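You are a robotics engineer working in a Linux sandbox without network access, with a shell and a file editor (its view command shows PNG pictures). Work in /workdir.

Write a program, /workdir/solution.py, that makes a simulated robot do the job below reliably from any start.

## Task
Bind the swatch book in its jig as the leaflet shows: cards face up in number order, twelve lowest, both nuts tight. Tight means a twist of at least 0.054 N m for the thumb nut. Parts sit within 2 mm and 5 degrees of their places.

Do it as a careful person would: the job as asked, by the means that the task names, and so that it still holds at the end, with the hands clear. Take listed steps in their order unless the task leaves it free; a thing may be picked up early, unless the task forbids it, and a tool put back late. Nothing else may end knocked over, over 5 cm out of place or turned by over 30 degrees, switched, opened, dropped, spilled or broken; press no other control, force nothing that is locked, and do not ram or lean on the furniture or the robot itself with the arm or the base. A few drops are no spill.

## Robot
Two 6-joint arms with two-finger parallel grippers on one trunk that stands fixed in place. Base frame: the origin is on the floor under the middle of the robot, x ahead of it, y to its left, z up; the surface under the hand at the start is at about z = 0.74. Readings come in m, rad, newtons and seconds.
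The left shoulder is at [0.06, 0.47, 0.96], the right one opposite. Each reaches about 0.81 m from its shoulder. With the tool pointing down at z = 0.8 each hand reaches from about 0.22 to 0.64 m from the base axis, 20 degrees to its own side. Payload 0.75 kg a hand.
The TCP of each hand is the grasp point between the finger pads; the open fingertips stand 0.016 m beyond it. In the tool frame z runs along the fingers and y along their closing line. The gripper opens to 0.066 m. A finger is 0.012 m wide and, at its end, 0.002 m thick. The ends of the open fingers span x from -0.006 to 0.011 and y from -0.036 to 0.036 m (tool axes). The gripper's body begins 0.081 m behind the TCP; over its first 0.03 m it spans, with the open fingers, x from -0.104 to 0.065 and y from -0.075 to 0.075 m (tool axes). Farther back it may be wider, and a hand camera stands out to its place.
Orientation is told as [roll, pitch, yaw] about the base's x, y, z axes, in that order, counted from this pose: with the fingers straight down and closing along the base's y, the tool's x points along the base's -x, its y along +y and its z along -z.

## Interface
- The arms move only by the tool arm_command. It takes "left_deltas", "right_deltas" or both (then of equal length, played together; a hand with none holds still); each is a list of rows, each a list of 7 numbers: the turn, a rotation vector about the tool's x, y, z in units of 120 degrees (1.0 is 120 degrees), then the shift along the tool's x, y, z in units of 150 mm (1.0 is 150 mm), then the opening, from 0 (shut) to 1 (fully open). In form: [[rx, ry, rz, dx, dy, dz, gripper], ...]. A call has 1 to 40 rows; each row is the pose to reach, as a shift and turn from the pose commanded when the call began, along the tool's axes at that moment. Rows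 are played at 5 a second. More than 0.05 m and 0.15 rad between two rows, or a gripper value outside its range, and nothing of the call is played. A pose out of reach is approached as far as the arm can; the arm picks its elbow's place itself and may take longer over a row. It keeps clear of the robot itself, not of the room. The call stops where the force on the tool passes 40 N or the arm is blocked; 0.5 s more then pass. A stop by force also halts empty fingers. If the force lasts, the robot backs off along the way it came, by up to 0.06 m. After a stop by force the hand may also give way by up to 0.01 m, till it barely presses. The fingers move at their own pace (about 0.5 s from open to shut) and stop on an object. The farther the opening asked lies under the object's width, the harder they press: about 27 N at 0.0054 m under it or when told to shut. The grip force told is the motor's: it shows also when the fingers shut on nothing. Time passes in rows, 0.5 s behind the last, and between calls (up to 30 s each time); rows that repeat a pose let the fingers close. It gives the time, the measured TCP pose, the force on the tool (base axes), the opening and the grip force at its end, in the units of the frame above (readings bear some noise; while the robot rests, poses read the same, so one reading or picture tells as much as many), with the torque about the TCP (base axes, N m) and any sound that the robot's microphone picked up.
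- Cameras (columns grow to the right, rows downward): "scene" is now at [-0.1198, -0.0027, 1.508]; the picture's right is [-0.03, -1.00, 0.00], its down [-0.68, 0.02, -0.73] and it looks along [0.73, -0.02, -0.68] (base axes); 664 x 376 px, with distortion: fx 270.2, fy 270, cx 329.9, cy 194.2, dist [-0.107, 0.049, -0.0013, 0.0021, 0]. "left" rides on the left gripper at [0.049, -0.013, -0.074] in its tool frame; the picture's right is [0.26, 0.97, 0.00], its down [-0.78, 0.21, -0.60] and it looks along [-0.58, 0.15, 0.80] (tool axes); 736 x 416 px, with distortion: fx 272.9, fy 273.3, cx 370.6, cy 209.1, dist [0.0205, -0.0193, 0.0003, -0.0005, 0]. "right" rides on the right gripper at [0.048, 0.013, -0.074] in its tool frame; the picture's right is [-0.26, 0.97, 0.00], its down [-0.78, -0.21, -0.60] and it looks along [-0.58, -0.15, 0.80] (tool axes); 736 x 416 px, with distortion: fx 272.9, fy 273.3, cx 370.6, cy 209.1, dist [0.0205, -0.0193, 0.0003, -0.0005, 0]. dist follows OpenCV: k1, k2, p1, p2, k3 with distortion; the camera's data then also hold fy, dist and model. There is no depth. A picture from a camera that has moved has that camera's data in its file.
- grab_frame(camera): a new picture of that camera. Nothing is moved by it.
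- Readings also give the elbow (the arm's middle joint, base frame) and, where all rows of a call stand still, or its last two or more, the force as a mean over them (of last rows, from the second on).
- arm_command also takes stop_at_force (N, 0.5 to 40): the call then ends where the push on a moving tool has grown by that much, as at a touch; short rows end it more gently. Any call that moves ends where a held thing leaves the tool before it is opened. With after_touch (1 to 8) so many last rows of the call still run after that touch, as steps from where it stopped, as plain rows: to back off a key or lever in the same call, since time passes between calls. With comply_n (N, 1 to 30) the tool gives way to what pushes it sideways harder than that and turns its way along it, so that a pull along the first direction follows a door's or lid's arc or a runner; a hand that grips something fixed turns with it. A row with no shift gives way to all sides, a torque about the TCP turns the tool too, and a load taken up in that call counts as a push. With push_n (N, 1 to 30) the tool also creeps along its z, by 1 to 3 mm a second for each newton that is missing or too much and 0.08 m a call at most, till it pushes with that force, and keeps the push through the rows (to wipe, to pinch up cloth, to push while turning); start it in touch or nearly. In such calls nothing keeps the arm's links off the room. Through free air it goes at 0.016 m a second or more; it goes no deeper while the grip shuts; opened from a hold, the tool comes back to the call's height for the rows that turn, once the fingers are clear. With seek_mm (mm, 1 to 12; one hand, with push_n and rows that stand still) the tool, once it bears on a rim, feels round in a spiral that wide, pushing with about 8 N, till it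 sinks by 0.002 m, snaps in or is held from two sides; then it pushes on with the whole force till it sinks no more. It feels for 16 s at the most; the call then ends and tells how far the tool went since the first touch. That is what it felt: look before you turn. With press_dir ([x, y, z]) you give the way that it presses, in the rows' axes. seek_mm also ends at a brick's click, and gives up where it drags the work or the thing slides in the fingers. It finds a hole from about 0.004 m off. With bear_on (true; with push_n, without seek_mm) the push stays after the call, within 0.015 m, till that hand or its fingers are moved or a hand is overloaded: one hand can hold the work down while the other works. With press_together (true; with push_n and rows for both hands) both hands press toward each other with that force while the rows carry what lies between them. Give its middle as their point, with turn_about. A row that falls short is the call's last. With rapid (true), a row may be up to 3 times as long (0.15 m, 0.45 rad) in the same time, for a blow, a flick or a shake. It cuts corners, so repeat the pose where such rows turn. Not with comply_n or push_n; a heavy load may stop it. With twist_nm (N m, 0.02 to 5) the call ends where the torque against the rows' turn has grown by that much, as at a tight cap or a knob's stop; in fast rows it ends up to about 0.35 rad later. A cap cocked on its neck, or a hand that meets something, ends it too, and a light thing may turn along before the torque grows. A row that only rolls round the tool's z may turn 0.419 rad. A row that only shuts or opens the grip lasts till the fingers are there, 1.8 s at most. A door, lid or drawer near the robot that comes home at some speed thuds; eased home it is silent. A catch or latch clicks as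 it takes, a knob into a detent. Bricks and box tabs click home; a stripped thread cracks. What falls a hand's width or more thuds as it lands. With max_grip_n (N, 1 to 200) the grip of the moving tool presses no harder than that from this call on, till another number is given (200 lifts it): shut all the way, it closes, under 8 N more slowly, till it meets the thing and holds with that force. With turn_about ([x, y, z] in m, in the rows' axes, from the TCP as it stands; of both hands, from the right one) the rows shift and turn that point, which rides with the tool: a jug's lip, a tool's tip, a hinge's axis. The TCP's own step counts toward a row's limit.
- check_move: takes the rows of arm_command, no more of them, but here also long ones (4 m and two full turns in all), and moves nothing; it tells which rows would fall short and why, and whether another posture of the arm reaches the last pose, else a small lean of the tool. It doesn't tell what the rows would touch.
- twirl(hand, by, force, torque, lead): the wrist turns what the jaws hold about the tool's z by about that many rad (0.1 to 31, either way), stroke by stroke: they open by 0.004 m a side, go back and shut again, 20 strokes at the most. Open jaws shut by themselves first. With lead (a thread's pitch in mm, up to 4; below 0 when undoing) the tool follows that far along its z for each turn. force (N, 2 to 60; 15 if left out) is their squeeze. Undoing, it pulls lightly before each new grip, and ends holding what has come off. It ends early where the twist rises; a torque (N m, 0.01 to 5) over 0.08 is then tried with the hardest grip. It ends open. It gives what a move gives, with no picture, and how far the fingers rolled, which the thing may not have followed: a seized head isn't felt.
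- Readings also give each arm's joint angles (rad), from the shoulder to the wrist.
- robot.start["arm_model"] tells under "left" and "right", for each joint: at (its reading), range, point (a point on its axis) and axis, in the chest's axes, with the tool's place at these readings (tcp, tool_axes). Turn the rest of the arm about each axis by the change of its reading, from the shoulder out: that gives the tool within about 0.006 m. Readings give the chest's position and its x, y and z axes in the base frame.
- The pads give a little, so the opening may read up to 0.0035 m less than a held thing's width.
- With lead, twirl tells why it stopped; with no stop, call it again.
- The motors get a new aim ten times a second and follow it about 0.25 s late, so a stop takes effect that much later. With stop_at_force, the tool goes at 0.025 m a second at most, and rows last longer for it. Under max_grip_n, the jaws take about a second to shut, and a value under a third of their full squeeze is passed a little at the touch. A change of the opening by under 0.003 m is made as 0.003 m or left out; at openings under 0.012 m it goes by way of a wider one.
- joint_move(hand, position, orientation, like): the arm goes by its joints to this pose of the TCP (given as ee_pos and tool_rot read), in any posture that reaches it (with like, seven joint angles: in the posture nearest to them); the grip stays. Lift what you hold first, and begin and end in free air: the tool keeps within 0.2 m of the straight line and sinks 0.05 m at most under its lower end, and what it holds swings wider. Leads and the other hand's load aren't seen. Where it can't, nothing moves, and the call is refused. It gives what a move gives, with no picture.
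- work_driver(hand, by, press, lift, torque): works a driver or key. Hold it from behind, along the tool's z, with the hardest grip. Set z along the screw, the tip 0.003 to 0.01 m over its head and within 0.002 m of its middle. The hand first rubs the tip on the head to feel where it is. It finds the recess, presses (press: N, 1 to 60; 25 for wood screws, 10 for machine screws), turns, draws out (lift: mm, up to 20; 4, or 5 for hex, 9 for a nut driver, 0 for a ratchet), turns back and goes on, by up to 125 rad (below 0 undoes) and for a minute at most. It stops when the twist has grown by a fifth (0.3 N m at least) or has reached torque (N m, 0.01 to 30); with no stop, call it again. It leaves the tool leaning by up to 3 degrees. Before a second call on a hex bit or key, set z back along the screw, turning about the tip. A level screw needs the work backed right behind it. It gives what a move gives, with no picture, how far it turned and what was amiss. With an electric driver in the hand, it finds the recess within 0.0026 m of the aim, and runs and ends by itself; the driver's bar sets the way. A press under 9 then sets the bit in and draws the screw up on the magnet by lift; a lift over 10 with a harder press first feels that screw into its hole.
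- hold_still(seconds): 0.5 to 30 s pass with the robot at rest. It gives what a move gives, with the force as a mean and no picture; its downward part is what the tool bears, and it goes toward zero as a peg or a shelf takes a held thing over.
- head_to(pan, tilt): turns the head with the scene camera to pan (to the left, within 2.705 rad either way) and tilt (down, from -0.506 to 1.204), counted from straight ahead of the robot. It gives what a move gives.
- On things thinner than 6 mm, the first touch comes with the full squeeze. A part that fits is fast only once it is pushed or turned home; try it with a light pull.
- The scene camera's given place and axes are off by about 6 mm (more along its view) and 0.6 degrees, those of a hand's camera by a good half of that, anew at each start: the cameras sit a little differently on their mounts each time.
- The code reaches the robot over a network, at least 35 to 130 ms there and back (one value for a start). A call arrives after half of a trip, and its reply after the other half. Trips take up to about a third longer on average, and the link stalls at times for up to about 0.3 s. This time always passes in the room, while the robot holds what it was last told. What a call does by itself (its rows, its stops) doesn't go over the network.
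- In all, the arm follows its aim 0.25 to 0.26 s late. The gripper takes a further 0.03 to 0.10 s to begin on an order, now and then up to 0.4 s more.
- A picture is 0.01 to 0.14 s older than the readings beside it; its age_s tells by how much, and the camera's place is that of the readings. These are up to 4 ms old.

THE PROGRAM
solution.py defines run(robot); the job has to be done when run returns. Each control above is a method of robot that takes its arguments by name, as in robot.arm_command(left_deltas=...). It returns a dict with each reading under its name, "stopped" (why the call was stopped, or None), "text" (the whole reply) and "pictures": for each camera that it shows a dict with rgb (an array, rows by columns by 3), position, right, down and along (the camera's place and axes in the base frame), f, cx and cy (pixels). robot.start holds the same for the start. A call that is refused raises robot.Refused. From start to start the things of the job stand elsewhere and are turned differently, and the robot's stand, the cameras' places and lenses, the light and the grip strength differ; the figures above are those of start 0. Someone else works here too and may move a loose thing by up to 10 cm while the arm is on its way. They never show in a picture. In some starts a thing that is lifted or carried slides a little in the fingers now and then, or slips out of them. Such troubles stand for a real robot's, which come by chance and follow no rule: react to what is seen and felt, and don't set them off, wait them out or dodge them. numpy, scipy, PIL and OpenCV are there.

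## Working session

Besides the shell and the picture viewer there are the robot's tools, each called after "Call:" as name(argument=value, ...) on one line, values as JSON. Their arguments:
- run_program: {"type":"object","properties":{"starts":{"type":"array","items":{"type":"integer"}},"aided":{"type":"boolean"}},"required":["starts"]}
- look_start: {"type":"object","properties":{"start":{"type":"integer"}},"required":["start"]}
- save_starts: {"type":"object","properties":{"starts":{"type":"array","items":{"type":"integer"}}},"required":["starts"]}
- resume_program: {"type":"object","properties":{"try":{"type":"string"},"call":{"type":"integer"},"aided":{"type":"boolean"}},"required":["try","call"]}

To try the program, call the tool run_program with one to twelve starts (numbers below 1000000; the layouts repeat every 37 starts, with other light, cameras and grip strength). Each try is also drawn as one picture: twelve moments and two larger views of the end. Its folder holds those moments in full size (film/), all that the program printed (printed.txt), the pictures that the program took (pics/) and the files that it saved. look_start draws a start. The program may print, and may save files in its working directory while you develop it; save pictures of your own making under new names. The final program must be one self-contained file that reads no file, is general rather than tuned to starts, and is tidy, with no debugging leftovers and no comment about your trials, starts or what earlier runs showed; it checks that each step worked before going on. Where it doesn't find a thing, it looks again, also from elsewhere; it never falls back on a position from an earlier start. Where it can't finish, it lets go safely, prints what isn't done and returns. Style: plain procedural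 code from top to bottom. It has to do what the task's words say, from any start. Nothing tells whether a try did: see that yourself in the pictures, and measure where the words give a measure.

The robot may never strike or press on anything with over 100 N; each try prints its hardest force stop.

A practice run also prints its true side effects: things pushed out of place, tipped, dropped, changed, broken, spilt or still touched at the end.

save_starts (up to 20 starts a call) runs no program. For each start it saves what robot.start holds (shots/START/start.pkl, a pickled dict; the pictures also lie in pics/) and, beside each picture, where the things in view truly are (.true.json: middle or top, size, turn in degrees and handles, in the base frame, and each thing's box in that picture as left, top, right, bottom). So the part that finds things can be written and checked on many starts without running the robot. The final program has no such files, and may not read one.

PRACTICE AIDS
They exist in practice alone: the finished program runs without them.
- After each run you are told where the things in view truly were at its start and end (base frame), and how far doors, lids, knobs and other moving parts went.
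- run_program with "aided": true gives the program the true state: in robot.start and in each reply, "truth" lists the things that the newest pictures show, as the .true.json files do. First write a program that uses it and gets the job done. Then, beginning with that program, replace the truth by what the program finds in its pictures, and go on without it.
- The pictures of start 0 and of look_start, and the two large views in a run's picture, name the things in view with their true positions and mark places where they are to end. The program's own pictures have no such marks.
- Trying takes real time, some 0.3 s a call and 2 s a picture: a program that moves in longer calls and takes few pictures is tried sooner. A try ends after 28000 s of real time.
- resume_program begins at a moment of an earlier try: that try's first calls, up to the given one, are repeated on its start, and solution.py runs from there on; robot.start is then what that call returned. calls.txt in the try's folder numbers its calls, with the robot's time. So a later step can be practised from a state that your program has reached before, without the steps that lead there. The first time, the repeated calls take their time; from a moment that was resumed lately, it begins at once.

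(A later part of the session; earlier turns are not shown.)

```bash
cd /workdir; cat src/a_head.py src/b_arm.py
```

```text
"""Bind the swatch book in its jig: back cover, cards 12 to 1, front cover, spine bar, two thumb nuts.

Lengths are in metres and poses are 4 x 4 matrices in the base frame.  A flat part's frame lies in the
middle of its upper face, with x toward the spine and z up.
"""
import contextlib
import itertools
from types import SimpleNamespace

import cv2
import numpy as np
from scipy.linalg import block_diag
from scipy.optimize import least_squares, linear_sum_assignment
from scipy.spatial.transform import Rotation

MM = 0.001
DEG = np.pi / 180
UP = np.array([0.0, 0.0, 1.0])
TABLE = 0.74


class Record(SimpleNamespace):
    """Named values; two records are equal only if they are the same."""
    __eq__, __ne__, __hash__ = object.__eq__, object.__ne__, object.__hash__


class Trouble(Exception):
    """A step cannot be finished."""


class Moved(Trouble):
    """A thing was found, but not quite where the plan has it."""


# ---------------------------------------------------------------- geometry

inv = np.linalg.inv
norm = np.linalg.norm


def turn(vector):
    return cv2.Rodrigues(np.asarray(vector, float))[0]


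def turn_vector(R):
    return Rotation.from_matrix(R).as_rotvec()


def pose(place=(0, 0, 0), R=np.eye(3)):
    T = np.eye(4)
    T[:3, :3], T[:3, 3] = R, place
    return T


def level_pose(x, y, z, yaw):
    return pose((x, y, z), turn(UP * yaw))


def shifted(T, x=0.0, y=0.0, z=0.0):
    """T moved along the base's axes."""
    return pose(T[:3, 3] + (x, y, z), T[:3, :3])


def nudged(T, step):
    """T moved by step[:3] and turned about its own origin by step[3:], both in the base's axes."""
    return pose(T[:3, 3] + step[:3], turn(step[3:6]) @ T[:3, :3])


def difference(A, B):
    """The step that nudges B into A."""
    return np.r_[A[:3, 3] - B[:3, 3], turn_vector(A[:3, :3] @ B[:3, :3].T)]


def apply(T, points):
    return np.asarray(points, float) @ T[:3, :3].T + T[:3, 3]


def unit(v):
    return v / np.maximum(norm(v, axis=-1, keepdims=True), 1e-12)


def wrap(angle):
    return (angle + np.pi) % (2 * np.pi) - np.pi


def yaw_of(T):
    return np.arctan2(T[1, 0], T[0, 0])


def tilt_of(T):
    return np.arccos(np.clip(abs(T[2, 2]), 0, 1))


def turn_onto(a, b):
    """The shortest turn that takes direction a to direction b, as a vector."""
    axis = np.cross(a, b)
    return unit(axis) * np.arctan2(norm(axis), a @ b)


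# ---------------------------------------------------------------- the arms

JOINTS = [0, 1, 3, 4, 5, 6]                     # the third of the seven readings is no joint
FINGERS_DOWN = np.diag([1.0, -1.0, -1.0])       # tool axes at yaw 0
WRIST = 0.2                                     # from the wrist's centre to the TCP
REACH = 0.592                                   # from the shoulder to the wrist's centre, elbow still bent
FULL_OPENING = 0.066
TIP = np.array([3.5, 0.0, 15.5]) * MM           # middle between the fingertips, tool frame
FREE_AIR = TABLE + 0.1                          # over the posts and nuts of the book in its jig


def read_pose(reply, side):
    R = Rotation.from_euler("xyz", reply[side + "_tool_rot"]).as_matrix() @ np.diag([-1.0, 1.0, -1.0])
    return pose(reply[side + "_ee_pos"], R)


def camera_pose(picture):
    axes = np.stack([picture["right"], picture["down"], picture["along"]], 1)
    return pose(picture["position"], Rotation.from_matrix(axes).as_matrix())


def make_arm(robot, side):
    start = robot.start
    model, chest = start["arm_model"][side], np.array(start["chest position"])
    arm = Record(robot=robot, side=side, home=np.array(model["at"])[JOINTS],
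                 limits=np.array(model["range"])[JOINTS], points=np.array(model["point"])[JOINTS] + chest,
                 axes=unit(np.array(model["axis"])[JOINTS]),
                 tool=pose(model["tcp"] + chest, Rotation.from_matrix(np.array(model["tool_axes"]).T).as_matrix()),
                 aim=read_pose(start, side), grip=FULL_OPENING, held=None, in_hand=None, adrift=False)
    arm.shoulder = arm.points[1]
    arm.nominal_mount = inv(arm.aim) @ camera_pose(start["pictures"][side])
    set_errors(arm, np.zeros(18))
    # A joint rests at its aim minus bias, and short of that by slack; both are learnt on the way.
    arm.bias, arm.slack = np.array([[0, -0.4, 0.3, 0, -0.2, 0], [0.3, 0.7, 0.55, 0.2, 0.25, 0.3]]) * DEG
    take_reading(arm, start)
    return arm


def set_errors(arm, errors):
    """Take on 18 corrections: of the arm's footing, of its joints' zeros and of its camera's mount."""
    arm.footing = nudged(pose(arm.shoulder), errors[:6]) @ pose(-arm.shoulder)
    arm.errors, arm.zeros = errors, errors[6:12]
    arm.mount = nudged(arm.nominal_mount, errors[12:])


def forward(arm, q):
    """The tool's pose at joint angles q, and the Jacobian there."""
    T, axes, points = np.eye(4), np.empty((6, 3)), np.empty((6, 3))
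    for k in range(6):
        axes[k], points[k] = T[:3, :3] @ arm.axes[k], T[:3, :3] @ arm.points[k] + T[:3, 3]
        R = turn(arm.axes[k] * (q[k] - arm.home[k]))
        T = T @ pose(arm.points[k] - R @ arm.points[k], R)
    T = T @ arm.tool
    return T, np.vstack([np.cross(axes, T[:3, 3] - points).T, axes.T])


def inverse(arm, T, q):
    """The joint angles near q that give pose T, or come closest to it."""
    for _ in range(25):
        now, J = forward(arm, q)
        miss = difference(T, now)
        if np.abs(miss).max() < 1e-5:
            break
        step = np.linalg.solve(J.T @ J + 1e-6 * np.eye(6), J.T @ miss)
        q = np.clip(q + step / max(1.0, np.abs(step).max() / 0.4), *arm.limits.T + [[0.05], [-0.05]])
    return q


def true_pose(arm, q):
    return arm.footing @ forward(arm, q + arm.zeros)[0]


def joints_for(arm, T, q):
    return inverse(arm, inv(arm.footing) @ T, q + arm.zeros) - arm.zeros


def take_reading(arm, reply):
    arm.q = inverse(arm, read_pose(reply, arm.side), np.array(reply[arm.side + "_joint angles"])[JOINTS])
    arm.T = true_pose(arm, arm.q)
    arm.opening = reply[arm.side + "_opening"]
    arm.reply = reply


def wrist_centre(T):
    return T[:3, 3] - WRIST * T[:3, 2]


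def stretch(arm, T):
    return norm(wrist_centre(T) - arm.shoulder)


def hand_pose(tips, yaw, lean=(0, 0, 0)):
    """The pose with the fingertips at a point, the camera on the side of yaw, then leant by a turn vector."""
    R = turn(lean) @ turn(UP * yaw) @ FINGERS_DOWN
    return pose(np.asarray(tips) - R @ TIP, R)


def roll_and_lean(arm, T):
    """A hand pose as the wrist's roll away from its middle position, and the lean."""
    lean = turn_onto(-UP, T[:3, 2])
    return wrap(yaw_of(turn(-lean) @ T[:3, :3]) - facing_yaw(arm, wrist_centre(T))), lean


def facing_yaw(arm, point):
    """The yaw at which the hand has its camera toward its shoulder."""
    return np.arctan2(*(arm.shoulder - point)[1::-1])


def too_near(T):
    """Would the gripper meet the robot's body?"""
    x, _, z = apply(T, (0, 0, -0.09))
    return x < 0.25 and z < TABLE + 0.23


def leant_into_reach(arm, T, pivot):
    """T leant about a point as far as it takes to reach it."""
    axis = np.array([0, 1.0, 0]) if too_near(T) else unit(np.cross(pivot - arm.shoulder, UP))
    for angle in np.arange(0, 56, 2) * DEG:
        leant = pose(pivot, turn(axis * angle)) @ pose(-pivot) @ T
        if stretch(arm, leant) <= REACH - 0.02 and not too_near(leant):
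            break
    return leant


def way_between(arm, A, B, step):
    """Poses on a straight way from A to B.  The hand rolls the way round that its wrist allows."""
    (roll_a, lean_a), (roll_b, lean_b) = roll_and_lean(arm, A), roll_and_lean(arm, B)
    yaw_a, yaw_b = (yaw_of(turn(-lean) @ T[:3, :3]) for lean, T in ((lean_a, A), (lean_b, B)))
    swing = roll_b - roll_a + wrap(yaw_b - yaw_a - roll_b + roll_a)
    tips_a, tips_b = apply(A, TIP), apply(B, TIP)
    count = int(max(norm(tips_b - tips_a) / step, np.hypot(swing, norm(lean_b - lean_a)) / 0.09)) + 1
    return [hand_pose(tips_a + t * (tips_b - tips_a), yaw_a + t * swing, lean_a + t * (lean_b - lean_a))
            for t in np.arange(1, count + 1) / count]


def lose_aim(arm):
    """Estimate the commanded pose after the robot has changed it."""
    arm.aim, arm.adrift = forward(arm, arm.q + arm.bias)[0], True


def renew_aim(arm):
    """In free air, command the aim outright, so that it is known exactly again."""
    angles = Rotation.from_matrix(arm.aim[:3, :3] @ np.diag([-1.0, 1.0, -1.0])).as_euler("xyz")
    with contextlib.suppress(arm.robot.Refused):
        take_reading(arm, arm.robot.joint_move(hand=arm.side, position=arm.aim[:3, 3].tolist(), orientation=angles.tolist(),
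                                               like=np.insert(arm.q, 2, 0.0).tolist()))
        arm.adrift = False


def command(arm, aims, **options):
    """Command the aims, one to a row, and tell if all of them were in reach."""
    for first in range(0, len(aims), 40):
        part = aims[first:first + 40]
        steps = [inv(arm.aim) @ aim for aim in part]
        rows = [[*map(float, np.r_[turn_vector(S[:3, :3]) / (120 * DEG), S[:3, 3] / 0.15]), arm.grip / FULL_OPENING]
                for S in steps]
        try:
            reply = arm.robot.arm_command(**{arm.side + "_deltas": rows}, **options)
        except arm.robot.Refused as refusal:
            raise Trouble(f"the {arm.side} arm refuses a move: {refusal}") from None
        take_reading(arm, reply)
        arm.aim = part[-1]
        if reply["stopped"] or "out of reach" in reply["text"]:
            lose_aim(arm)
            if reply["stopped"]:
                raise Trouble(reply["stopped"].split(";")[0])
            return False
    return True


def play(arm, way):
    """Command a way of joint angles, with rows put between those that are too far apart."""
    aims = [arm.aim]
    for q in way:
        last, step = aims[-1], difference(forward(arm, q)[0], aims[-1])
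        count = int(max(norm(step[:3]) / 0.045, norm(step[3:]) / 0.14)) + 1
        aims += [nudged(last, step * k / count) for k in range(1, count + 1)]
    return command(arm, aims[1:])


def joint_way(arm, goals, step):
    """Joint angles along straight ways through the goals."""
    way, T = [arm.q], arm.T
    for goal in goals:
        for waypoint in way_between(arm, T, goal, step):
            way.append(joints_for(arm, waypoint, way[-1]))
        T = goal
    return way[1:]


def move(arm, *goals, step=0.03):
    """Go briskly through the goals, as far as they are in reach.  The hand ends some millimetres off."""
    play(arm, [q + arm.bias for q in joint_way(arm, goals, step)])


def creep(arm, goal, step=2.5 * MM, free=True):
    """Go slowly to a goal, leading each joint by what friction holds it back.  Moves in free air teach that lead."""
    way = joint_way(arm, [goal], step)
    sense = np.tanh((way[-1] - arm.q) / (0.07 * DEG))
    if not play(arm, [q + arm.bias + arm.slack * sense for q in way]):
        raise Trouble(f"the {arm.side} arm falls short")
    if free:
        lag = np.clip(way[-1] - arm.q, -0.6 * DEG, 0.6 * DEG)
        arm.bias = np.clip(arm.bias + 0.28 * lag, -1.5 * DEG, 1.5 * DEG)
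        arm.slack = np.clip(arm.slack + 0.22 * lag * sense, 0.1 * DEG, 1.3 * DEG)


def off_by(goal, T, points=TIP, weights=1.0):
    """How far points of something at T are from where the goal has them."""
    return norm((apply(goal, points) - apply(T, points)) * weights, axis=-1).max()


def settle(arm, goal, tolerance=1.5 * MM, points=TIP, tries=6):
    """Creep until the readings have the hand at the goal; the height counts for less."""
    for _ in range(tries):
        creep(arm, goal)
        if off_by(goal, arm.T, points, (1, 1, 0.4)) < tolerance:
            return


def lower(arm, goal, step=2.5 * MM):
    """Creep down to a goal at which the hand may touch something, and press a little if it falls short."""
    creep(arm, goal, step, free=False)
    short = arm.T[2, 3] - goal[2, 3]
    if short > 0.7 * MM:
        creep(arm, shifted(goal, z=-min(short, 2.5 * MM)), free=False)


def set_grip(arm, opening, force=200):
    arm.grip = float(np.clip(opening, 0, FULL_OPENING))
    command(arm, [arm.aim], max_grip_n=force)


def wrist_roll(arm):
    """How far the last joint has rolled the hand about its own z."""
    return arm.q[5] * np.sign(arm.axes[5] @ arm.tool[:3, 2])


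def roll(arm, angle):
    """Roll the hand about its own z, and give the twist that the wrist then holds."""
    count = int(abs(angle) / 0.41) + 1
    command(arm, [arm.aim @ pose(R=turn(UP * angle * k / count)) for k in range(1, count + 1)])
    return -np.dot(arm.reply[arm.side + "_ft_torque"], arm.T[:3, 2])


def aloft(T):
    """T raised until the fingertips pass over everything."""
    return shifted(T, z=max(0.0, FREE_AIR - apply(T, TIP)[2]))


def park(arm):
    """Draw the hand up and out of the way of the other arm."""
    rest = hand_pose((0.3, arm.shoulder[1], 0.95), np.pi)
    if norm(rest[:3, 3] - arm.T[:3, 3]) > 0.03:
        move(arm, aloft(arm.T), rest, step=0.04)


def travel(job, arm, goal):
    """Bring a hand to a pose, with the other arm parked.  An empty hand goes high; a load goes no higher than it must."""
    for other in job.arms:
        if other is not arm:
            park(other)
    if arm.adrift and not arm.held:
        move(arm, aloft(arm.T))
        renew_aim(arm)
    if arm.held:
        way = [arm.T] + way_between(arm, arm.T, goal, 0.03)
        levels = np.array([T[2, 3] + headroom(job, arm, T, 25 * MM) + 20 * MM for T in way])
        move(arm, *[shifted(T, z=max(0.0, levels[max(k - 1, 0):k + 2].max() - T[2, 3])) for k, T in enumerate(way)], goal,
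             step=0.04)
    else:
        move(arm, aloft(arm.T), aloft(goal), goal)
```

```bash
cd /workdir; cat src/c_vision.py src/d_shapes.py
```

```text
# ---------------------------------------------------------------- pictures

CONTRAST = 0.04                                 # a channel's change per pixel that counts as a clear edge

# One finger in the tool frame, y counted from its inner face: three straight edges and the corners of its hull.
FINGER_EDGES = np.array([[[8.9, 3.5, 13.1], [14.3, 14.2, -12.8]], [[0.0, -0.1, 15.4], [6.0, -0.1, 15.4]],
                         [[-17.4, 4.3, -30.0], [-2.9, 0.3, 10.5]]]) * MM
FINGER_HULLS = [np.array([[8.3, 2.3, 16], [8.3, 0, 16], [-1, 0, 16], [22, 31, -53], [-27, 0, -62], [22, 0, -53]]) * MM,
                np.array([[25, 0, -45], [30, 0, -53], [26, 28, -45], [31, 28, -53], [0, 36, -75], [-27, 0, -62],
                          [5, 0, -80]]) * MM]


def make_view(picture, T):
    rgb = picture["rgb"].astype(np.float32)
    return Record(lens=picture, T=T, rgb=rgb, free=np.ones(rgb.shape[:2], np.uint8), channels={})


def hand_view(arm):
    """A picture from the hand's camera, with the fingers masked out."""
    view = make_view(arm.robot.grab_frame(camera=arm.side)["pictures"][arm.side], arm.T @ arm.mount)
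    view.arm, view.q, view.tool, view.opening = arm, arm.q, arm.T, arm.opening
    for hull, side in itertools.product(FINGER_HULLS, (1, -1)):
        mask_out(view, apply(arm.T, (hull + (0, arm.opening / 2, 0)) * (1, side, 1)), 4)
    return view


def project(view, points):
    """Pixels of points in the base frame."""
    p = (points - view.T[:3, 3]) @ view.T[:3, :3]
    x, y = (p[..., k] / np.maximum(p[..., 2], 1e-3) for k in (0, 1))
    lens = view.lens
    k1, k2, p1, p2, k3 = lens["dist"]
    r = np.minimum(x * x + y * y, 3.0)
    radial = 1 + r * (k1 + r * (k2 + r * k3))
    xc, yc = np.clip(x, -2, 2), np.clip(y, -2, 2)
    u = lens["cx"] + lens["f"] * (x * radial + 2 * p1 * xc * yc + p2 * (r + 2 * xc * xc))
    v = lens["cy"] + lens["fy"] * (y * radial + 2 * p2 * xc * yc + p1 * (r + 2 * yc * yc))
    return np.clip(np.stack([u, v], -1), -2e4, 2e4)


def sample(image, pixels):
    """Values of an image at a two-dimensional array of pixels; zero outside it."""
    return cv2.remap(image, pixels.astype(np.float32), None, cv2.INTER_LINEAR)


def mask_out(view, corners, margin):
    """Mark the convex body with these corners as hiding what is behind it."""
    points = np.concatenate([a + np.linspace(0, 1, 8)[:, None] * (b - a) for a, b in itertools.combinations(corners, 2)])
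    points = points[(points - view.T[:3, 3]) @ view.T[:3, 2] > 5 * MM]
    if len(points):
        hull = cv2.convexHull(project(view, points).round().astype(np.int32))
        cv2.fillConvexPoly(view.free, hull, 0)
        cv2.polylines(view.free, [hull], True, 0, 2 * margin)


def channel(view, name):
    """The picture in colour, or as one number a pixel in which a material stands out as high."""
    if name not in view.channels:
        smooth = cv2.GaussianBlur(view.rgb, (0, 0), 0.7) / 255
        r, g, b = cv2.split(smooth)
        view.channels[name] = {"colour": lambda: smooth,
                               "white": lambda: np.minimum(np.minimum(r, g), b),
                               "dark": lambda: 1 - np.maximum(np.maximum(r, g), b),
                               "navy": lambda: 1.5 * (b - r) / (b + r + 0.12),
                               "only navy": lambda: np.clip(channel(view, "navy"), 0.15, 0.45),
                               "red": lambda: 2.5 * (r - g) / (r + g + 0.12),
                               "brass": lambda: (g - b) / (g + b + 0.12)}[name]()
    return view.channels[name]


def unhidden(view, pixels):
    return sample(view.free.astype(np.float32), pixels) > 0.99


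def patch(view, name, T, box):
    """A channel's values over a rectangle of a part's face, as far as that is in sight."""
    x, y = np.meshgrid(np.linspace(*box[:2], 24), np.linspace(*box[2:], 12))
    pixels = project(view, apply(T, np.stack([x, y, 0 * x], -1)))
    return sample(channel(view, name), pixels)[unhidden(view, pixels)]


# ---------------------------------------------------------------- finding a shape in a picture

def find_pattern(view, shape, name, centre, span):
    """Match a shape's pattern in a channel as seen from above, on the level of a centre and within span of it.

    Gives the poses that match, the best first.
    """
    grid, yaws = shape.grid, shape.yaws
    half = int(shape.radius / grid) + 1
    xs, ys = (centre[k] + grid * np.arange(-int(span / grid) - half, int(span / grid) + half + 1) for k in (0, 1))
    pixels = project(view, np.stack(np.broadcast_arrays(xs[:, None], ys[None], centre[2]), -1))
    seen = unhidden(view, pixels).astype(np.float32)
    image = sample(channel(view, name), pixels) * seen
    u, v = np.mgrid[-half:half + 1, -half:half + 1] * grid
    scores = []
    for yaw in yaws:
        value, weight = shape.pattern(u * np.cos(yaw) + v * np.sin(yaw), v * np.cos(yaw) - u * np.sin(yaw))
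        n, a, aa, b, bb, ab = (cv2.matchTemplate(i, (weight * k).astype(np.float32), cv2.TM_CCORR) for i, k in (
            (seen, 1), (image, 1), (image * image, 1), (seen, value), (seen, value * value), (image, value)))
        n = np.maximum(n, 1.0)
        spread = (aa - a * a / n + n * CONTRAST ** 2) * (bb - b * b / n + n * 0.003)
        scores.append((ab - a * b / n) / np.sqrt(np.maximum(spread, 1e-9)) * np.minimum(1, n / weight.sum() / 0.5))
    best, which = np.max(scores, 0), np.argmax(scores, 0)
    size = 2 * (half // 3) + 1
    peaks = np.argwhere((best == cv2.dilate(best, np.ones((size, size)))) & (best > 0.3))
    return [level_pose(xs[i + half], ys[j + half], centre[2], yaws[which[i, j]])
            for i, j in sorted(peaks, key=lambda peak: -best[tuple(peak)])]


def line_edge(a, b, spacing=3 * MM):
    """Points and directions along an edge.  Seen from the camera, the higher values lie to an edge's left."""
    a, b = np.asarray(a, float), np.asarray(b, float)
    count = max(2, int(norm(b - a) / spacing))
    return np.hstack([a + (np.arange(count)[:, None] + 0.5) / count * (b - a), np.tile(unit(b - a), (count, 1))])


def ring_edge(centre, radius, count):
    angle = np.linspace(0, 2 * np.pi, count, endpoint=False)[:, None]
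    out = np.hstack([np.cos(angle), np.sin(angle), 0 * angle])
    return np.hstack([centre + radius * out, np.cross(UP, out)])


def cylinder_edges(top, radius, height, eye, count):
    """The outline of an upright cylinder as seen from an eye."""
    ring, down = ring_edge(top, radius, count), UP * height
    near = ((ring[:, :2] - top[:2]) * (eye[:2] - ring[:, :2])).sum(1) > 0
    ring[near, :3] -= down
    spacing = 2 * np.pi * radius / count * norm(eye - top) / max(norm((eye - top)[:2]), 1 * MM)
    side = radius * unit(np.cross(UP, eye - top))
    if spacing > height / 2:
        return ring
    return np.vstack([ring, line_edge(top - side, top - side - down, spacing),
                      line_edge(top + side - down, top + side, spacing)])


def box_edges(x0, x1, y0, y1, z=0.0, eye=None, depth=0.0, spacing=3 * MM):
    """The rim of a rectangle; with an eye, the outline of the box of that depth under it."""
    corners = np.array([[x1, y0, z], [x1, y1, z], [x0, y1, z], [x0, y0, z]])
    edges = []
    for a, b in zip(corners, np.roll(corners, -1, 0)):
        near = eye is not None and np.cross(b - a, UP) @ (eye - a) > 0
        edges.append(line_edge(a - UP * depth * near, b - UP * depth * near, spacing))
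    return np.vstack(edges)


def flipped(edges):
    return edges * (1, 1, 1, -1, -1, -1)


def measure_edges(view, name, edges, T, radius):
    """Look for edges in a channel, within a radius of where pose T has them.

    Gives, for the points in sight, their places in the shape, their pixels as found, their normals and strengths.
    """
    at = project(view, apply(T, edges[:, :3]))
    along = unit(project(view, apply(T, edges[:, :3] + 0.1 * MM * edges[:, 3:])) - at)
    normal = np.stack([along[:, 1], -along[:, 0]], 1)
    offsets = np.arange(-radius - 1, radius + 1.01, 0.5)
    pixels = at[:, None] + normal[:, None] * offsets[:, None]
    free, profile = unhidden(view, pixels), sample(channel(view, name), pixels)
    slope = profile[:, 2:] - profile[:, :-2]
    slope = (norm(slope, axis=2) if name == "colour" else slope) * (free[:, 2:] & free[:, :-2]) / CONTRAST
    nearness = 1 - 0.6 * (offsets[2:-2] / radius) ** 2
    crest = (slope[:, 1:-1] >= slope[:, :-2]) & (slope[:, 1:-1] >= slope[:, 2:])
    k = (np.tanh(slope[:, 1:-1] / 3) * crest * nearness).argmax(1) + 1
    low, peak, high = (slope[np.arange(len(k)), k + d] for d in (-1, 0, 1))
    offset = offsets[k + 1] + np.clip(0.25 * (low - high) / np.minimum(low - 2 * peak + high, -1e-6), -0.5, 0.5)
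    middle = len(offsets) // 2
    seen = free[:, middle - 3:middle + 4].all(1)
    return Record(view=view, points=edges[seen, :3], pixels=(at + normal * offset[:, None])[seen], normals=normal[seen],
                  strength=(peak * crest[np.arange(len(k)), k - 1])[seen], count=len(edges))


def fit_edges(views, shape, guess, doubt, close=False, axes=np.eye(3)):
    """The pose that lays the shape's edges on those in the views.  doubt is the guess's standard error along and about the axes.

    The result also tells what share of the edges is in sight, what share of those was found, and the fit's information.
    Of three kinds of edges one may be missing.  Close by, edges are sought farther off and any kind may be out of sight.
    """
    T, kinds = guess, len(shape.channels)
    swell = np.zeros(kinds)                     # by how many pixels each channel's high areas spread
    frame = block_diag(axes, axes, np.eye(kinds))
    prior = frame @ np.diag(np.r_[doubt, [0.4] * kinds] ** -2.0) @ frame.T
    for radius in (14, 9, 5, 3, 2, 2) if close else (8, 5, 3, 2, 2):
        found = [measure_edges(view, name, edges, T, radius) for view in views
                 for name, edges in zip(shape.channels, shape.edges(apply(inv(T), view.T[:3, 3])))]
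        strength = np.concatenate([f.strength for f in found])
        kind = np.eye(kinds)[np.concatenate([np.full(len(f.points), k % kinds) for k, f in enumerate(found)])]
        if len(strength) < 6:
            return Record(T=guess, seen=0.0, support=0.0, information=prior[:6, :6])

        def misses(T):
            return kind @ swell + np.concatenate([((project(f.view, apply(T, f.points)) - f.pixels) * f.normals).sum(1)
                                                  for f in found])

        miss = misses(T)
        J = np.column_stack([(misses(nudged(T, step)) - miss) / 1e-5 for step in 1e-5 * np.eye(6)] + [kind])
        for scale in (radius / 2, radius / 3, radius / 4):
            weight = np.clip(strength, 0, 1) ** 2 / (1 + (miss / scale) ** 2) ** 2 / (2 * scale) ** 2
            information = J.T @ (J * weight[:, None])
            step = -np.linalg.solve(information + prior, J.T @ (weight * miss) + prior @ np.r_[difference(T, guess), swell])
            T, swell = nudged(T, step), swell + step[6:]
            miss = misses(T)
    good = (np.abs(miss) < 1.0 + 0.4 * (close or len(views) > 1)) & (strength > 0.5)
    support = np.sort((good @ kind + 1 + 3 * close) / (kind.sum(0) + 2 + 2 * close))[kinds // 3]
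    return Record(T=T, seen=len(good) / sum(f.count for f in found), support=(support + good.mean()) / 2 if close else support,
                  information=inv(inv(information + prior)[:6, :6]) - prior[:6, :6])


# ---------------------------------------------------------------- the things of the job

LENGTH, WIDTH, THICK = 130 * MM, 56 * MM, 3 * MM                # of cards and covers
HOLES = np.array([[54, 18, 0], [54, -18, 0]]) * MM
HOLE_RADIUS = 3.25 * MM
POST_HEIGHT, POST_RADIUS = 50 * MM, 2.5 * MM
BAR_THICK, NUT_HEIGHT, NUT_RADIUS = 4 * MM, 10 * MM, 7.2 * MM
JIG_BASE, JIG_BED, JIG_WALLS = 18 * MM, 10 * MM, 16 * MM        # the base's height, and heights over the base
BOARD_TOP, RAIL_TOP = TABLE + 6 * MM, TABLE + 14 * MM
ON_RAILS = RAIL_TOP + THICK

# Rectangles in a part's frame: x from, x to, y from, y to.
PLATE = np.array([-LENGTH, LENGTH, -WIDTH, WIDTH]) / 2
SWATCH = np.array([-37, 39, -23.2, 12.8]) * MM
COVER_PICTURE = np.array([-56.5, 0, -20.4, 20.4]) * MM
BAR_PLATE = np.array([-9, 9, -28, 28]) * MM
JIG_PLATE = np.array([-85, 85, -60, 60]) * MM
JIG_STRIPE = np.array([76, 81, -34, 34]) * MM


def inside(x, y, box, margin=0.0):
    return (x > box[0] - margin) & (x < box[1] + margin) & (y > box[2] - margin) & (y < box[3] + margin)


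def hole_edges(holes):
    return np.vstack([ring_edge(hole, HOLE_RADIUS, 16) for hole in holes])


def post_edges(eye, posts=HOLES, stack=0.0):
    """The outline of the back cover's posts above a stack of that height."""
    height = POST_HEIGHT - 0.5 * MM
    return np.vstack([cylinder_edges(post + UP * height, POST_RADIUS, height - stack, eye, 12) for post in posts])


def stripe_edges(eye):
    """The outline of the jig's red stripe, as far as the wall beside it leaves it in sight."""
    edges = box_edges(*JIG_STRIPE, spacing=2 * MM)
    at_wall_top = edges[:, 0] + (eye[0] - edges[:, 0]) * JIG_WALLS / max(eye[2], 2 * JIG_WALLS)
    return edges[(at_wall_top > 73 * MM) | (np.arange(len(edges)) == 0)]


def card_pattern(x, y):
    ink = inside(x, y, SWATCH) * np.interp(x, SWATCH[:2] * (1, -0.4), (0.3, 0.7))
    ink += 0.25 * inside(x, y, np.array([-61, -44, -14, 9]) * MM)
    return 0.4 + 0.6 * inside(x, y, PLATE) - ink, inside(x, y, PLATE, 7 * MM)


def bar_pattern(x, y):
    return inside(x, y, BAR_PLATE) * 1.0, inside(x, y, BAR_PLATE, 4 * MM) & (np.hypot(x, abs(y) - 18 * MM) > 4 * MM)


def nut_pattern(x, y):
    r = np.hypot(x, y)
    return (r < NUT_RADIUS) * np.where(r < 3 * MM, 0.6, 1.0), r < NUT_RADIUS + 6 * MM


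def finger_shape(opening):
    edges = np.vstack([line_edge(b, a, 2 * MM) for a, b in FINGER_EDGES + (0, opening / 2, 0)])
    return Record(channels=["dark"], edges=lambda eye: [np.vstack([edges, flipped(edges) * (1, -1, 1, 1, -1, 1)])])


def posts_shape(posts, stack):
    return Record(channels=["colour"], edges=lambda eye: [post_edges(eye, posts, stack)])


def brass_share(view, T, box):
    """How much of a rectangle looks like brass, be it yellow or agleam."""
    brass, dark = patch(view, "brass", T, box), patch(view, "dark", T, box)
    return ((brass > 0.25) | ((dark < 0.2) & (brass > -0.02))).sum() / max(len(brass), 1)


def navy_share(view, T, box):
    navy = patch(view, "navy", T, box)
    return (navy > 0.15).sum() / max(len(navy), 1)


def corners_of(shape):
    return np.array([(x, y, z) for x in shape.box[:2] for y in shape.box[2:] for z in (0, -shape.thick)])


def rectangle(x, y, length, width):
    return np.array([x - length / 2, x + length / 2, y - width / 2, y + width / 2]) * MM


def grip(x, y, yaw, width, depths, cost=0.0, firm=True, inset=0, room=10):
    """Where the fingers go on a part, the camera's side, and how deep under its face they may go, the best first.

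    Only a firm grip serves to put the part into the book.  The tips go on by the inset; room is how much wider they open.
    """
    return Record(at=np.array([x, y, 0.0]) * MM, yaw=yaw * DEG, width=width * MM, depths=np.array(depths) * MM, cost=cost,
                  firm=firm, inset=inset * MM, opening=min((width + room) * MM, FULL_OPENING))


# A shape is found by its pattern (values, and where they count) in some channels, on a grid and at some yaws.  It is
# fitted by one set of edges for each of its channels, and known by its stuff.  Its tops are rectangles at some heights.
# A part is lined up by its marks, and is the same after any of its turns.
ALL_ROUND = np.arange(0, 360, 15) * DEG
PLATE_GRIPS = [grip(x, 0, 0, 56, (6, 4.5, 3), abs(x - 25) / 40) for x in (25, 10, -5, -25)]
CARD = Record(
    pattern=card_pattern, found_in=["white"], radius=80 * MM, grid=4 * MM, yaws=ALL_ROUND, channels=["white"],
    edges=lambda eye: [np.vstack([box_edges(*PLATE), flipped(hole_edges(HOLES)),
                                  flipped(box_edges(*SWATCH, spacing=5 * MM))])],
    stuff=lambda view, T: 1.0, tops=[(0, PLATE)], box=PLATE, thick=THICK, marks=HOLES, turns=[0.0],
    grips=PLATE_GRIPS, force=10)
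FRONT = Record(
    pattern=lambda x, y: (1.0 * inside(x, y, PLATE) - inside(x, y, COVER_PICTURE), inside(x, y, PLATE, 7 * MM)),
    found_in=["only navy", "navy"], radius=80 * MM, grid=4 * MM, yaws=ALL_ROUND, channels=["navy", "white"],
    edges=lambda eye: [box_edges(*PLATE, eye=eye, depth=THICK), box_edges(*COVER_PICTURE)],
    stuff=lambda view, T: navy_share(view, T, rectangle(32, 0, 56, 50)), tops=[(0, PLATE)], box=PLATE,
    thick=THICK, marks=HOLES, turns=[0.0], grips=PLATE_GRIPS, force=10)
BACK = Record(
    pattern=lambda x, y: (1.0 * inside(x, y, PLATE), inside(x, y, PLATE, 10 * MM)),
    found_in=["only navy", "navy"], radius=84 * MM, grid=4 * MM, yaws=ALL_ROUND[:12], channels=["navy", "colour"],
    edges=lambda eye: [box_edges(*PLATE, eye=eye, depth=THICK), post_edges(eye)],
    stuff=lambda view, T: navy_share(view, T, 0.9 * PLATE) ** 2,
    tops=[(0, PLATE)] + [(z * MM, rectangle(54, y, 5, 5)) for y in (18, -18) for z in (20, 35, 50)],
    box=PLATE, thick=THICK, marks=np.array([(x, y, 0) for x in PLATE[:2] for y in PLATE[2:]]), turns=[0.0],
    grips=[grip(54, 0, yaw, 41, (-28, -36), 0, yaw == 0, 12, 22) for yaw in (0, 180)]
    + [grip(54, y, yaw, 5, (-30, -38), 1.5, False, 12, 18) for y in (18, -18) for yaw in range(0, 360, 30)], force=20)
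BAR = Record(
    pattern=bar_pattern, found_in=["brass", "dark"], radius=35 * MM, grid=2 * MM, yaws=ALL_ROUND[:12],
    channels=["colour", "colour"],
    edges=lambda eye: [box_edges(*BAR_PLATE, eye=eye, depth=BAR_THICK, spacing=2 * MM), hole_edges(HOLES * (0, 1, 0))],
    stuff=lambda view, T: brass_share(view, T, 0.85 * BAR_PLATE), tops=[(0, BAR_PLATE)], box=BAR_PLATE, thick=BAR_THICK,
    marks=HOLES * (0, 1, 0), turns=[0.0, np.pi],
    grips=[grip(0, y, yaw, 18, (5, 4), abs(y) / 8, room=14) for y in (0, 10, -10, 20, -20) for yaw in (90, 270)], force=20)
NUT = Record(
    pattern=nut_pattern, found_in=["brass", "dark", "white"], radius=14 * MM, grid=1 * MM, yaws=[0.0],
    channels=["colour"] * 3,
    edges=lambda eye: [cylinder_edges(np.zeros(3), NUT_RADIUS, NUT_HEIGHT, eye, 32),
                       ring_edge(np.zeros(3), NUT_RADIUS - 0.2 * MM, 32), ring_edge(np.zeros(3), POST_RADIUS, 16)],
    stuff=lambda view, T: brass_share(view, T, rectangle(0, 0, 10, 10)),
    tops=[(0, rectangle(0, 0, a, b)) for a, b in ((14, 6), (11, 11), (6, 14))], box=rectangle(0, 0, 14, 14),
    thick=NUT_HEIGHT, marks=np.zeros((1, 3)), turns=ALL_ROUND[::3],
    grips=[grip(0, 0, yaw, 14, (7.5, 6, 4.5), room=14) for yaw in range(0, 360, 20)], force=15)
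JIG = Record(
    pattern=lambda x, y: (0.4 * inside(x, y, JIG_PLATE) + inside(x, y, JIG_STRIPE), inside(x, y, JIG_PLATE, 12 * MM)),
    found_in=["red"], radius=120 * MM, grid=4 * MM, yaws=np.arange(0, 360, 10) * DEG, channels=["red", "red"],
    edges=lambda eye: [box_edges(*JIG_PLATE, eye=eye, depth=JIG_BASE), stripe_edges(eye)],
    stuff=lambda view, T: 1.0, box=JIG_PLATE, thick=JIG_BASE,
    tops=[(0, JIG_PLATE), (JIG_BED, rectangle(0, 0, 130, 48))] + [(JIG_WALLS, rectangle(x, 0, 5, 68)) for x in (69.5, -69.5)]
    + [(JIG_WALLS, rectangle(x, y, 14, 4)) for x in (60, -60) for y in (32, -32)],
    grips=[grip(x, 0, yaw, 48, (-1.5,), abs(x) / 30, room=18) for x in (0, 20, -20, 35, -35) for yaw in (0, 180)], force=200)
JIG_PUSHES = [grip(0, 72, 90, 60, (10,), room=0)]   # both fingers in front of the jig
SLOTS = np.array([150, 82]) * MM                # from card to card on a board
RAILS = [(x + side * 45, y) for x in (75, -75) for y in (123, 41, -41, -123) for side in (1, -1)]
SHORT_RAILS = [(x, y) for x, y in RAILS if y < 100] + [(53, 123), (97, 123)]     # of the board with the covers
LEAFLET = Record(tops=[(z * MM, rectangle(0, -z / 4 - 50, 340, 100)) for z in (40, 80, 120, 160, 240)], radius=0.25)


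def board_shape(rails):
    box = rectangle(0, 0, 300, 322)
    return Record(tops=[(0, box)] + [(RAIL_TOP - BOARD_TOP, rectangle(x, y, 8, 44)) for x, y in rails], box=box, radius=0.23,
                  grips=[grip(x, y, yaw, 8, (-2,), abs(x) / 30, room=18) for x, y in rails for yaw in (90, 270)], force=200)
```

```bash
cd /workdir; cat src/e_survey.py src/f_find.py
```

```text
# ---------------------------------------------------------------- survey: the cards' places and the arms' errors

# The swatch of cards 1 to 12 as the leaflet shows it, as a share of the card's white.
SWATCH_COLOURS = np.array([[1.0, 1.0, 0.39], [0.92, 0.73, 0.29], [1.0, 0.57, 0.29], [0.97, 0.26, 0.28],
                           [1.0, 0.66, 0.79], [0.62, 0.34, 0.78], [0.22, 0.32, 0.83], [0.31, 0.86, 0.88],
                           [0.37, 0.67, 0.29], [0.63, 0.35, 0.25], [0.76, 0.78, 0.83], [0.3, 0.29, 0.31]])
ERROR_SIZES = np.r_[[6 * MM] * 3, [0.6 * DEG] * 3, [1.5 * DEG] * 6, [4 * MM] * 3, [0.25 * DEG] * 3]


def view_pose(arm, point, yaw, distance, lean=(0, 0, 0)):
    """A pose from which the hand's camera sees a point clear of the fingers."""
    R = turn(lean) @ turn(UP * yaw) @ FINGERS_DOWN
    return leant_into_reach(arm, pose(point - R @ (0.049 - 0.36 * distance, 0, distance - 0.074), R), np.asarray(point))


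def swatch_colour(view, T):
    """A card's swatch as a share of its white; None if too little of it is in sight."""
    swatch, face = patch(view, "colour", T, np.array([-12, 36, -20, 10]) * MM), patch(view, "colour", T, rectangle(15, 0, 70, 53))
    return np.median(swatch, 0) / np.percentile(face, 85, axis=0) if len(swatch) > 100 else None


def colour_miss(colour, swatch):
    """How far a colour is from a swatch, whatever the exposure has done to its depth."""
    return norm(colour - swatch ** np.linspace(0.9, 2.6, 18)[:, None], axis=1).min()


def sighting(view, fit, floor, **more):
    """A fitted pose in the camera's frame, with the matrix that turns a miss in its own axes into standard errors."""
    axes = np.kron(np.eye(2), fit.T[:3, :3])
    spread = axes.T @ inv(fit.information + np.eye(6)) @ axes + np.diag(np.repeat(floor, 3) ** 2)
    return Record(T=inv(view.T) @ fit.T, scale=np.linalg.cholesky(inv(spread)).T, **more)


def sight_fingers(arm):
    view = make_view(hand_view(arm).lens, arm.nominal_mount)
    fits = [fit_edges([view], finger_shape(arm.opening), pose(np.array(shift) * MM), [4 * MM] * 3 + [0.25 * DEG] * 3, True)
            for shift in ((0, 0, 0), (4, 0, 2), (-4, 0, -2), (0, 4, 0), (0, -4, 0))]
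    fit = max(fits, key=lambda fit: fit.support)
    if fit.support < 0.6:
        raise Trouble(f"the {arm.side} camera does not show its fingers")
    arm.fingers, arm.sightings = sighting(view, fit, (0.05 * MM, 0.1 * DEG)), []
    set_errors(arm, np.r_[np.zeros(12), difference(inv(arm.fingers.T), arm.nominal_mount)])


def sight_cards(view, cards):
    """Add the cards in a view to the arm's sightings, and those not seen before to the list of cards."""
    for guess in find_pattern(view, CARD, "white", (*view.T[:2, 3], ON_RAILS), 0.4)[:18]:
        fit = fit_edges([view], CARD, guess, [10 * MM] * 3 + [5 * DEG] * 3)
        colour, ray = swatch_colour(view, fit.T), view.T[:3, 3] - fit.T[:3, 3]
        if fit.support < 0.8 or fit.seen < 0.6 or colour is None or norm(ray) > 0.5 or unit(ray)[2] < 0.5:
            continue
        costs = [norm(card.T[:2, 3] - fit.T[:2, 3]) / 0.1 + norm(card.colours[0] - colour) / 0.5 for card in cards]
        if min(costs, default=1) >= 1:
            cards.append(Record(T=level_pose(*fit.T[:2, 3], ON_RAILS, yaw_of(fit.T)), colours=[]))
            costs.append(0)
        cards[np.argmin(costs)].colours.append(colour)
        view.arm.sightings.append(sighting(view, fit, (0.2 * MM, 0.1 * DEG), q=tuple(view.q), card=np.argmin(costs)))


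def calibrate(arms, cards):
    """Find the arms' errors and the cards' places that explain all sightings.  Gives the typical misfit."""
    def miss(seen, T):
        D = inv(seen.T) @ T
        error = seen.scale @ np.r_[D[:3, 3], cv2.Rodrigues(D[:3, :3])[0][:, 0]]
        return error / (1 + error @ error / 30) ** 0.25

    def misses(unknowns):
        result = []
        for card, (x, y, yaw) in zip(cards, unknowns[18 * len(arms):].reshape(-1, 3)):
            card.T = level_pose(x, y, ON_RAILS, yaw)
        for arm, errors in zip(arms, unknowns[:18 * len(arms)].reshape(-1, 18)):
            set_errors(arm, errors)
            cameras = {q: inv(true_pose(arm, q) @ arm.mount) for q in {seen.q for seen in arm.sightings}}
            result += [errors / ERROR_SIZES, miss(arm.fingers, inv(arm.mount))]
            result += [miss(seen, cameras[seen.q] @ cards[seen.card].T) for seen in arm.sightings]
        return np.concatenate(result)

    first = np.concatenate([arm.errors for arm in arms] + [(*card.T[:2, 3], yaw_of(card.T)) for card in cards])
    misfit = misses(least_squares(misses, first, x_scale=0.01, ftol=1e-3, max_nfev=12).x)
    for arm in arms:
        take_reading(arm, arm.reply)
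    return np.sqrt(np.mean(misfit ** 2))


def survey(arms):
    """Look at the cards from many postures.  Gives their poses by number and leaves the arms calibrated."""
    cards = []
    for arm in arms:
        park(arm)
        sight_fingers(arm)
    for arm in arms:
        side = np.sign(arm.shoulder[1])
        for x, y in ((0.38, 0.3), (0.28, 0.2), (0.46, 0.15)):
            move(arm, view_pose(arm, (x, side * y, ON_RAILS), np.pi, 0.32))
            sight_cards(hand_view(arm), cards)
            calibrate(arms, cards)
        if not cards:
            raise Trouble("no cards are in sight")
        places = np.array([card.T[:3, 3] for card in cards])
        middle = places[np.argsort(-side * places[:, 1])[:4]].mean(0)
        for x, y, yaw, distance, lean in ((-.04, -.12, 90, .22, (0, 0)), (.02, -.06, 90, .17, (20, 0)),
                                          (-.06, .0, 90, .16, (-20, 10)), (.0, .0, 135, .25, (0, -25)),
                                          (-.06, .0, 180, .15, (0, 15)), (.0, -.04, 235, .2, (15, -10)),
                                          (-.04, -.08, 270, .17, (-15, 0))):
            move(arm, view_pose(arm, middle + (x, side * y, 0), yaw * DEG, distance, np.r_[lean, 0] * DEG))
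            sight_cards(hand_view(arm), cards)
        if calibrate(arms, cards) > 2.0:
            raise Trouble(f"the {arm.side} arm's pictures do not agree with its readings")
        park(arm)
    colours = np.array([np.median(card.colours, 0) for card in cards])
    found, numbers = linear_sum_assignment(norm(colours[:, None] - SWATCH_COLOURS, axis=2))
    return {number + 1: cards[k].T for k, number in zip(found, numbers)}


# ---------------------------------------------------------------- finding the things

LEVEL = np.r_[[8 * MM] * 2, 0.7 * MM, [0.4 * DEG] * 2, 6 * DEG]     # doubts of a pose whose height is known,
LOOSE = np.r_[[8 * MM] * 3, [10 * DEG] * 2, 6 * DEG]                # of one that is guessed from a pattern
NEAR = np.r_[[3 * MM] * 2, 1.5 * MM, [2 * DEG] * 2, 3 * DEG]        # and of one that was measured before
FOUND, SURE = 0.71, 0.84                                            # scores from which a fit is believed


def make_thing(name, shape, number=None):
    return Record(name=name, shape=shape, T=None, number=number, placed=False)


def colour_fits(job, card, colour):
    """Is this the swatch of that card rather than that of another one which is still to be bound?"""
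    misses = {other.number: colour_miss(colour, SWATCH_COLOURS[other.number - 1])
              for other in job.things if other.number and (not other.placed or other.number - card.number in (0, 1))}
    return misses[card.number] < min(0.45, min(misses.values()) + 0.1)


def is_taken(job, thing, place):
    """Would a nut at this place be the other nut, or a hole of the bar?"""
    return any(other is not thing and other.T is not None and norm(other.T[2, 3] - place[2]) < 0.03 - 0.02 * other.placed
               and inside(*apply(inv(other.T), place)[:2], other.shape.box, 3 * MM)
               for other in job.nuts + [job.bar] * (not job.bar.placed))


def gap_under(job, thing, T):
    """Points of a thing's underside, and how far they would be above the ground at a pose."""
    points = 0.8 * footprint(thing.shape, thing.shape.radius / 14) - UP * thing.shape.thick
    return points, apply(T, points)[:, 2] - ground(job, apply(T, points), without=[thing, job.back])


def likelihood(job, thing, T):
    """A factor that favours poses in which a thing lies flat and borne on what is under it."""
    points, gap = gap_under(job, thing, T)
    if T[2, 3] < TABLE - 8 * MM or (thing.shape is NUT and is_taken(job, thing, T[:3, 3])):
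        return 0.0
    if np.median(gap) < -2.5 * MM:
        return 0.8
    borne = points[np.abs(gap) < 1.8 * MM, :2]
    if len(borne) and tilt_of(T) < 2.5 * DEG and np.all(borne.min(0) * borne.max(0) <= 0):
        return 1.0
    return 0.88 if thing.shape is NUT and tilt_of(T) > 5 * DEG else 0.94


def fit_thing(job, views, thing, guess, doubt, close=False):
    """Fit a thing to the views from a guess, and give the fit a score between 0 and 1."""
    holder = next((arm for arm in job.arms if arm.held is thing), None)
    if thing.shape is NUT and tilt_of(guess) < 5 * DEG:
        doubt = np.minimum(doubt, 0.7 * DEG)    # pictures tell a nut's tilt badly
    fit = fit_edges(views, thing.shape, guess, doubt, close, holder.T[:3, :3] if holder else np.eye(3))
    stuff = max(thing.shape.stuff(view, fit.T) for view in views)
    fit.score = fit.support * min(1.0, fit.seen / (0.25 if close else 0.45)) * min(1.0, stuff / 0.75)
    if fit.score > 0.3 and not holder and thing is not job.jig:
        colour = swatch_colour(views[-1], fit.T) if thing.number else None
        fit.score *= colour is None or colour_fits(job, thing, colour)
        fit.score *= 1.0 if thing.placed else likelihood(job, thing, fit.T)
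    return fit


def fit_both_ways(job, views, thing, guess):
    """Fits from a guess as it is, and from where its line of sight has the thing lying flat."""
    flat, ray = level_pose(*guess[:3, 3], yaw_of(guess)), guess[:3, 3] - views[-1].T[:3, 3]
    if thing is job.jig or thing.placed:
        return [fit_thing(job, views, thing, shifted(flat, *ray * (height_of(job, thing) - flat[2, 3]) / ray[2]), LEVEL)]
    for _ in range(2):
        flat = shifted(flat, *-ray * np.percentile(gap_under(job, thing, flat)[1], 8) / ray[2])
    return [fit_thing(job, views, thing, guess, LOOSE), fit_thing(job, views, thing, flat, LEVEL)]


def height_of(job, thing):
    return TABLE + JIG_BASE if thing is job.jig else thing.T[2, 3]


def ranked(fits):
    return sorted(fits, key=lambda fit: -fit.score)


def look_for(job, view, thing, centre, span):
    """The fits of a thing in a view within span of a centre, the best first."""
    shape, known = thing.shape, thing is job.jig or thing.placed
    areas = [((*centre[:2], height_of(job, thing) if known else TABLE + 11 * MM), span)]
    if not known and job.jig.T is not None and norm(job.jig.T[:2, 3] - centre[:2]) < span + 0.08:
        levels = [job.back.T[2, 3] + z + shape.thick for z in (stack_height(job), POST_HEIGHT)] if job.back.placed else []
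        areas += [((*job.jig.T[:2, 3], z), 0.08) for z in levels + [TABLE + 30 * MM]]
    guesses = [guess @ level_pose(0, 0, 0, yaw) for area in areas for name in shape.found_in
               for guess in find_pattern(view, shape, name, *area)[:8 if thing.number else 4]
               for yaw in (0, np.pi)[:1 + (shape is BACK)]]
    guesses = sorted((guess for guess in guesses if shape.stuff(view, guess) > 0.15), key=lambda guess: -shape.stuff(view, guess))
    fits = ranked(fit for guess in guesses for fit in fit_both_ways(job, [view], thing, guess))
    if not known and not any(fit.score > SURE for fit in fits):
        tilts = [pose(R=turn(np.array(way) * 16 * DEG)) for way in ((1, 0, 0), (-1, 0, 0), (0, 1, 0), (0, -1, 0))]
        fits += [fit_thing(job, [view], thing, T @ tilt, LOOSE) for T in guesses[:2] + [fit.T for fit in fits[:2]] for tilt in tilts]
    return ranked(fits)


def view_of(job, arm, thing):
    """A picture from a hand's camera, without the posts and the bar where they stand in front of a thing."""
    view = hand_view(arm)
    if job.back.placed and thing.shape in (CARD, FRONT, BAR):
        for hole in HOLES:
            mask_out(view, apply(job.back.T, [hole + (x * 4 * MM, y * 4 * MM, z) for x in (1, -1) for y in (1, -1)
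                                              for z in (stack_height(job), POST_HEIGHT)]), 2)
    if job.bar.placed and thing is job.front:
        mask_out(view, apply(job.bar.T, corners_of(BAR)), 3)
    return view


def sight(job, view, thing):
    """Measure a thing anew at or near the place where it is believed to be, and tell if it is there."""
    fits = [fit_thing(job, [view], thing, thing.T, LEVEL if thing.shape in (JIG, BAR, NUT) else NEAR, True)]
    if fits[0].score < SURE:
        fits[0].score += 0.03
        fits = ranked(fits + look_for(job, view, thing, thing.T[:3, 3], 0.03))
    if fits[0].score > FOUND:
        thing.T = fits[0].T
    return fits[0].score > FOUND


def nearer_arm(job, point):
    return min(job.arms, key=lambda arm: norm(arm.shoulder - point))


def close_look(job, thing, point, span, least=FOUND):
    """Look for a thing near a point from two sides.  Gives the score if it was found with at least that, or else zero."""
    arm, views, fits = nearer_arm(job, point), [], []
    distance = 0.13 + 0.75 * min(thing.shape.radius, 0.1) + 0.8 * max(0.0, span - 0.04)
    for swing in (-30 * DEG, 35 * DEG):
        travel(job, arm, view_pose(arm, point, facing_yaw(arm, point) + swing, distance))
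        views.append(view_of(job, arm, thing))
        fits = ranked(fits + look_for(job, views[-1], thing, point, span)[:3])
        if fits and fits[0].score > 0.6:
            point = fits[0].T[:3, 3]
    joint = [fit for single in fits[:5] for fit in fit_both_ways(job, views, thing, single.T)]
    if thing.T is not None and not least > FOUND:
        joint.append(fit_thing(job, views, thing, thing.T, LEVEL, True))
    for fit in ranked(joint) + [fit for fit in fits if fit.score > SURE]:
        if fit.score > least:
            thing.T = fit.T
            return fit.score
    return 0.0


def search(job, things, near):
    """Look over the table, beginning near a point, until all of the things are found."""
    if not things:
        return
    scores = {thing: FOUND for thing in things}
    spots = [np.array([x, y, TABLE]) for x in (0.28, 0.42, 0.56, 0.68) for y in np.arange(-0.55, 0.56, 0.22)]
    spots = sorted((spot for spot in spots if ground(job, spot[None], 0.03) < FREE_AIR), key=lambda spot: norm(spot - near))
    for swing in (0, 60 * DEG):
        for spot in spots:
            arm = nearer_arm(job, spot)
            travel(job, arm, view_pose(arm, spot, facing_yaw(arm, spot) + swing, 0.25))
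            view = view_of(job, arm, things[0])
            for thing in [thing for thing in things if scores[thing] < SURE]:
                for fit in look_for(job, view, thing, spot, 0.2)[:1]:
                    if fit.score > 0.5:
                        scores[thing] = close_look(job, thing, fit.T[:3, 3], 0.03, scores[thing]) or scores[thing]
            if min(scores.values()) >= SURE:
                return
        if min(scores.values()) > FOUND:
            return
    raise Trouble("not found: " + ", ".join(thing.name for thing in things if scores[thing] == FOUND))


def locate(job, thing):
    """Find a thing again that is not where it was."""
    point = np.r_[thing.T[:2, 3], np.clip(thing.T[2, 3], TABLE, ground(job, thing.T[None, :3, 3], 0.02, [thing])[0] + 0.02)]
    if not (close_look(job, thing, point, 0.04) or close_look(job, thing, point, 0.15)):
        search(job, [thing], point)


def move_along(things, before, after):
    """Shift and turn things over the table as one of them has gone from one pose to another."""
    slide = level_pose(*after[:2, 3], 0, yaw_of(after)) @ inv(level_pose(*before[:2, 3], 0, yaw_of(before)))
    for thing in things:
        thing.T = slide @ thing.T


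def book_of(job):
    return [job.jig] + [part for part in job.parts if part.placed]


def locate_book(job):
    """Find the jig again, by the uppermost sheet in it if there is one."""
    top = [thing for thing in book_of(job) if thing.shape not in (BAR, NUT)][-1]
    before = top.T
    if close_look(job, top, before[:3, 3], 0.04) or close_look(job, top, before[:3, 3], 0.15):
        after, top.T = top.T, before
        move_along(book_of(job), before, after)
```

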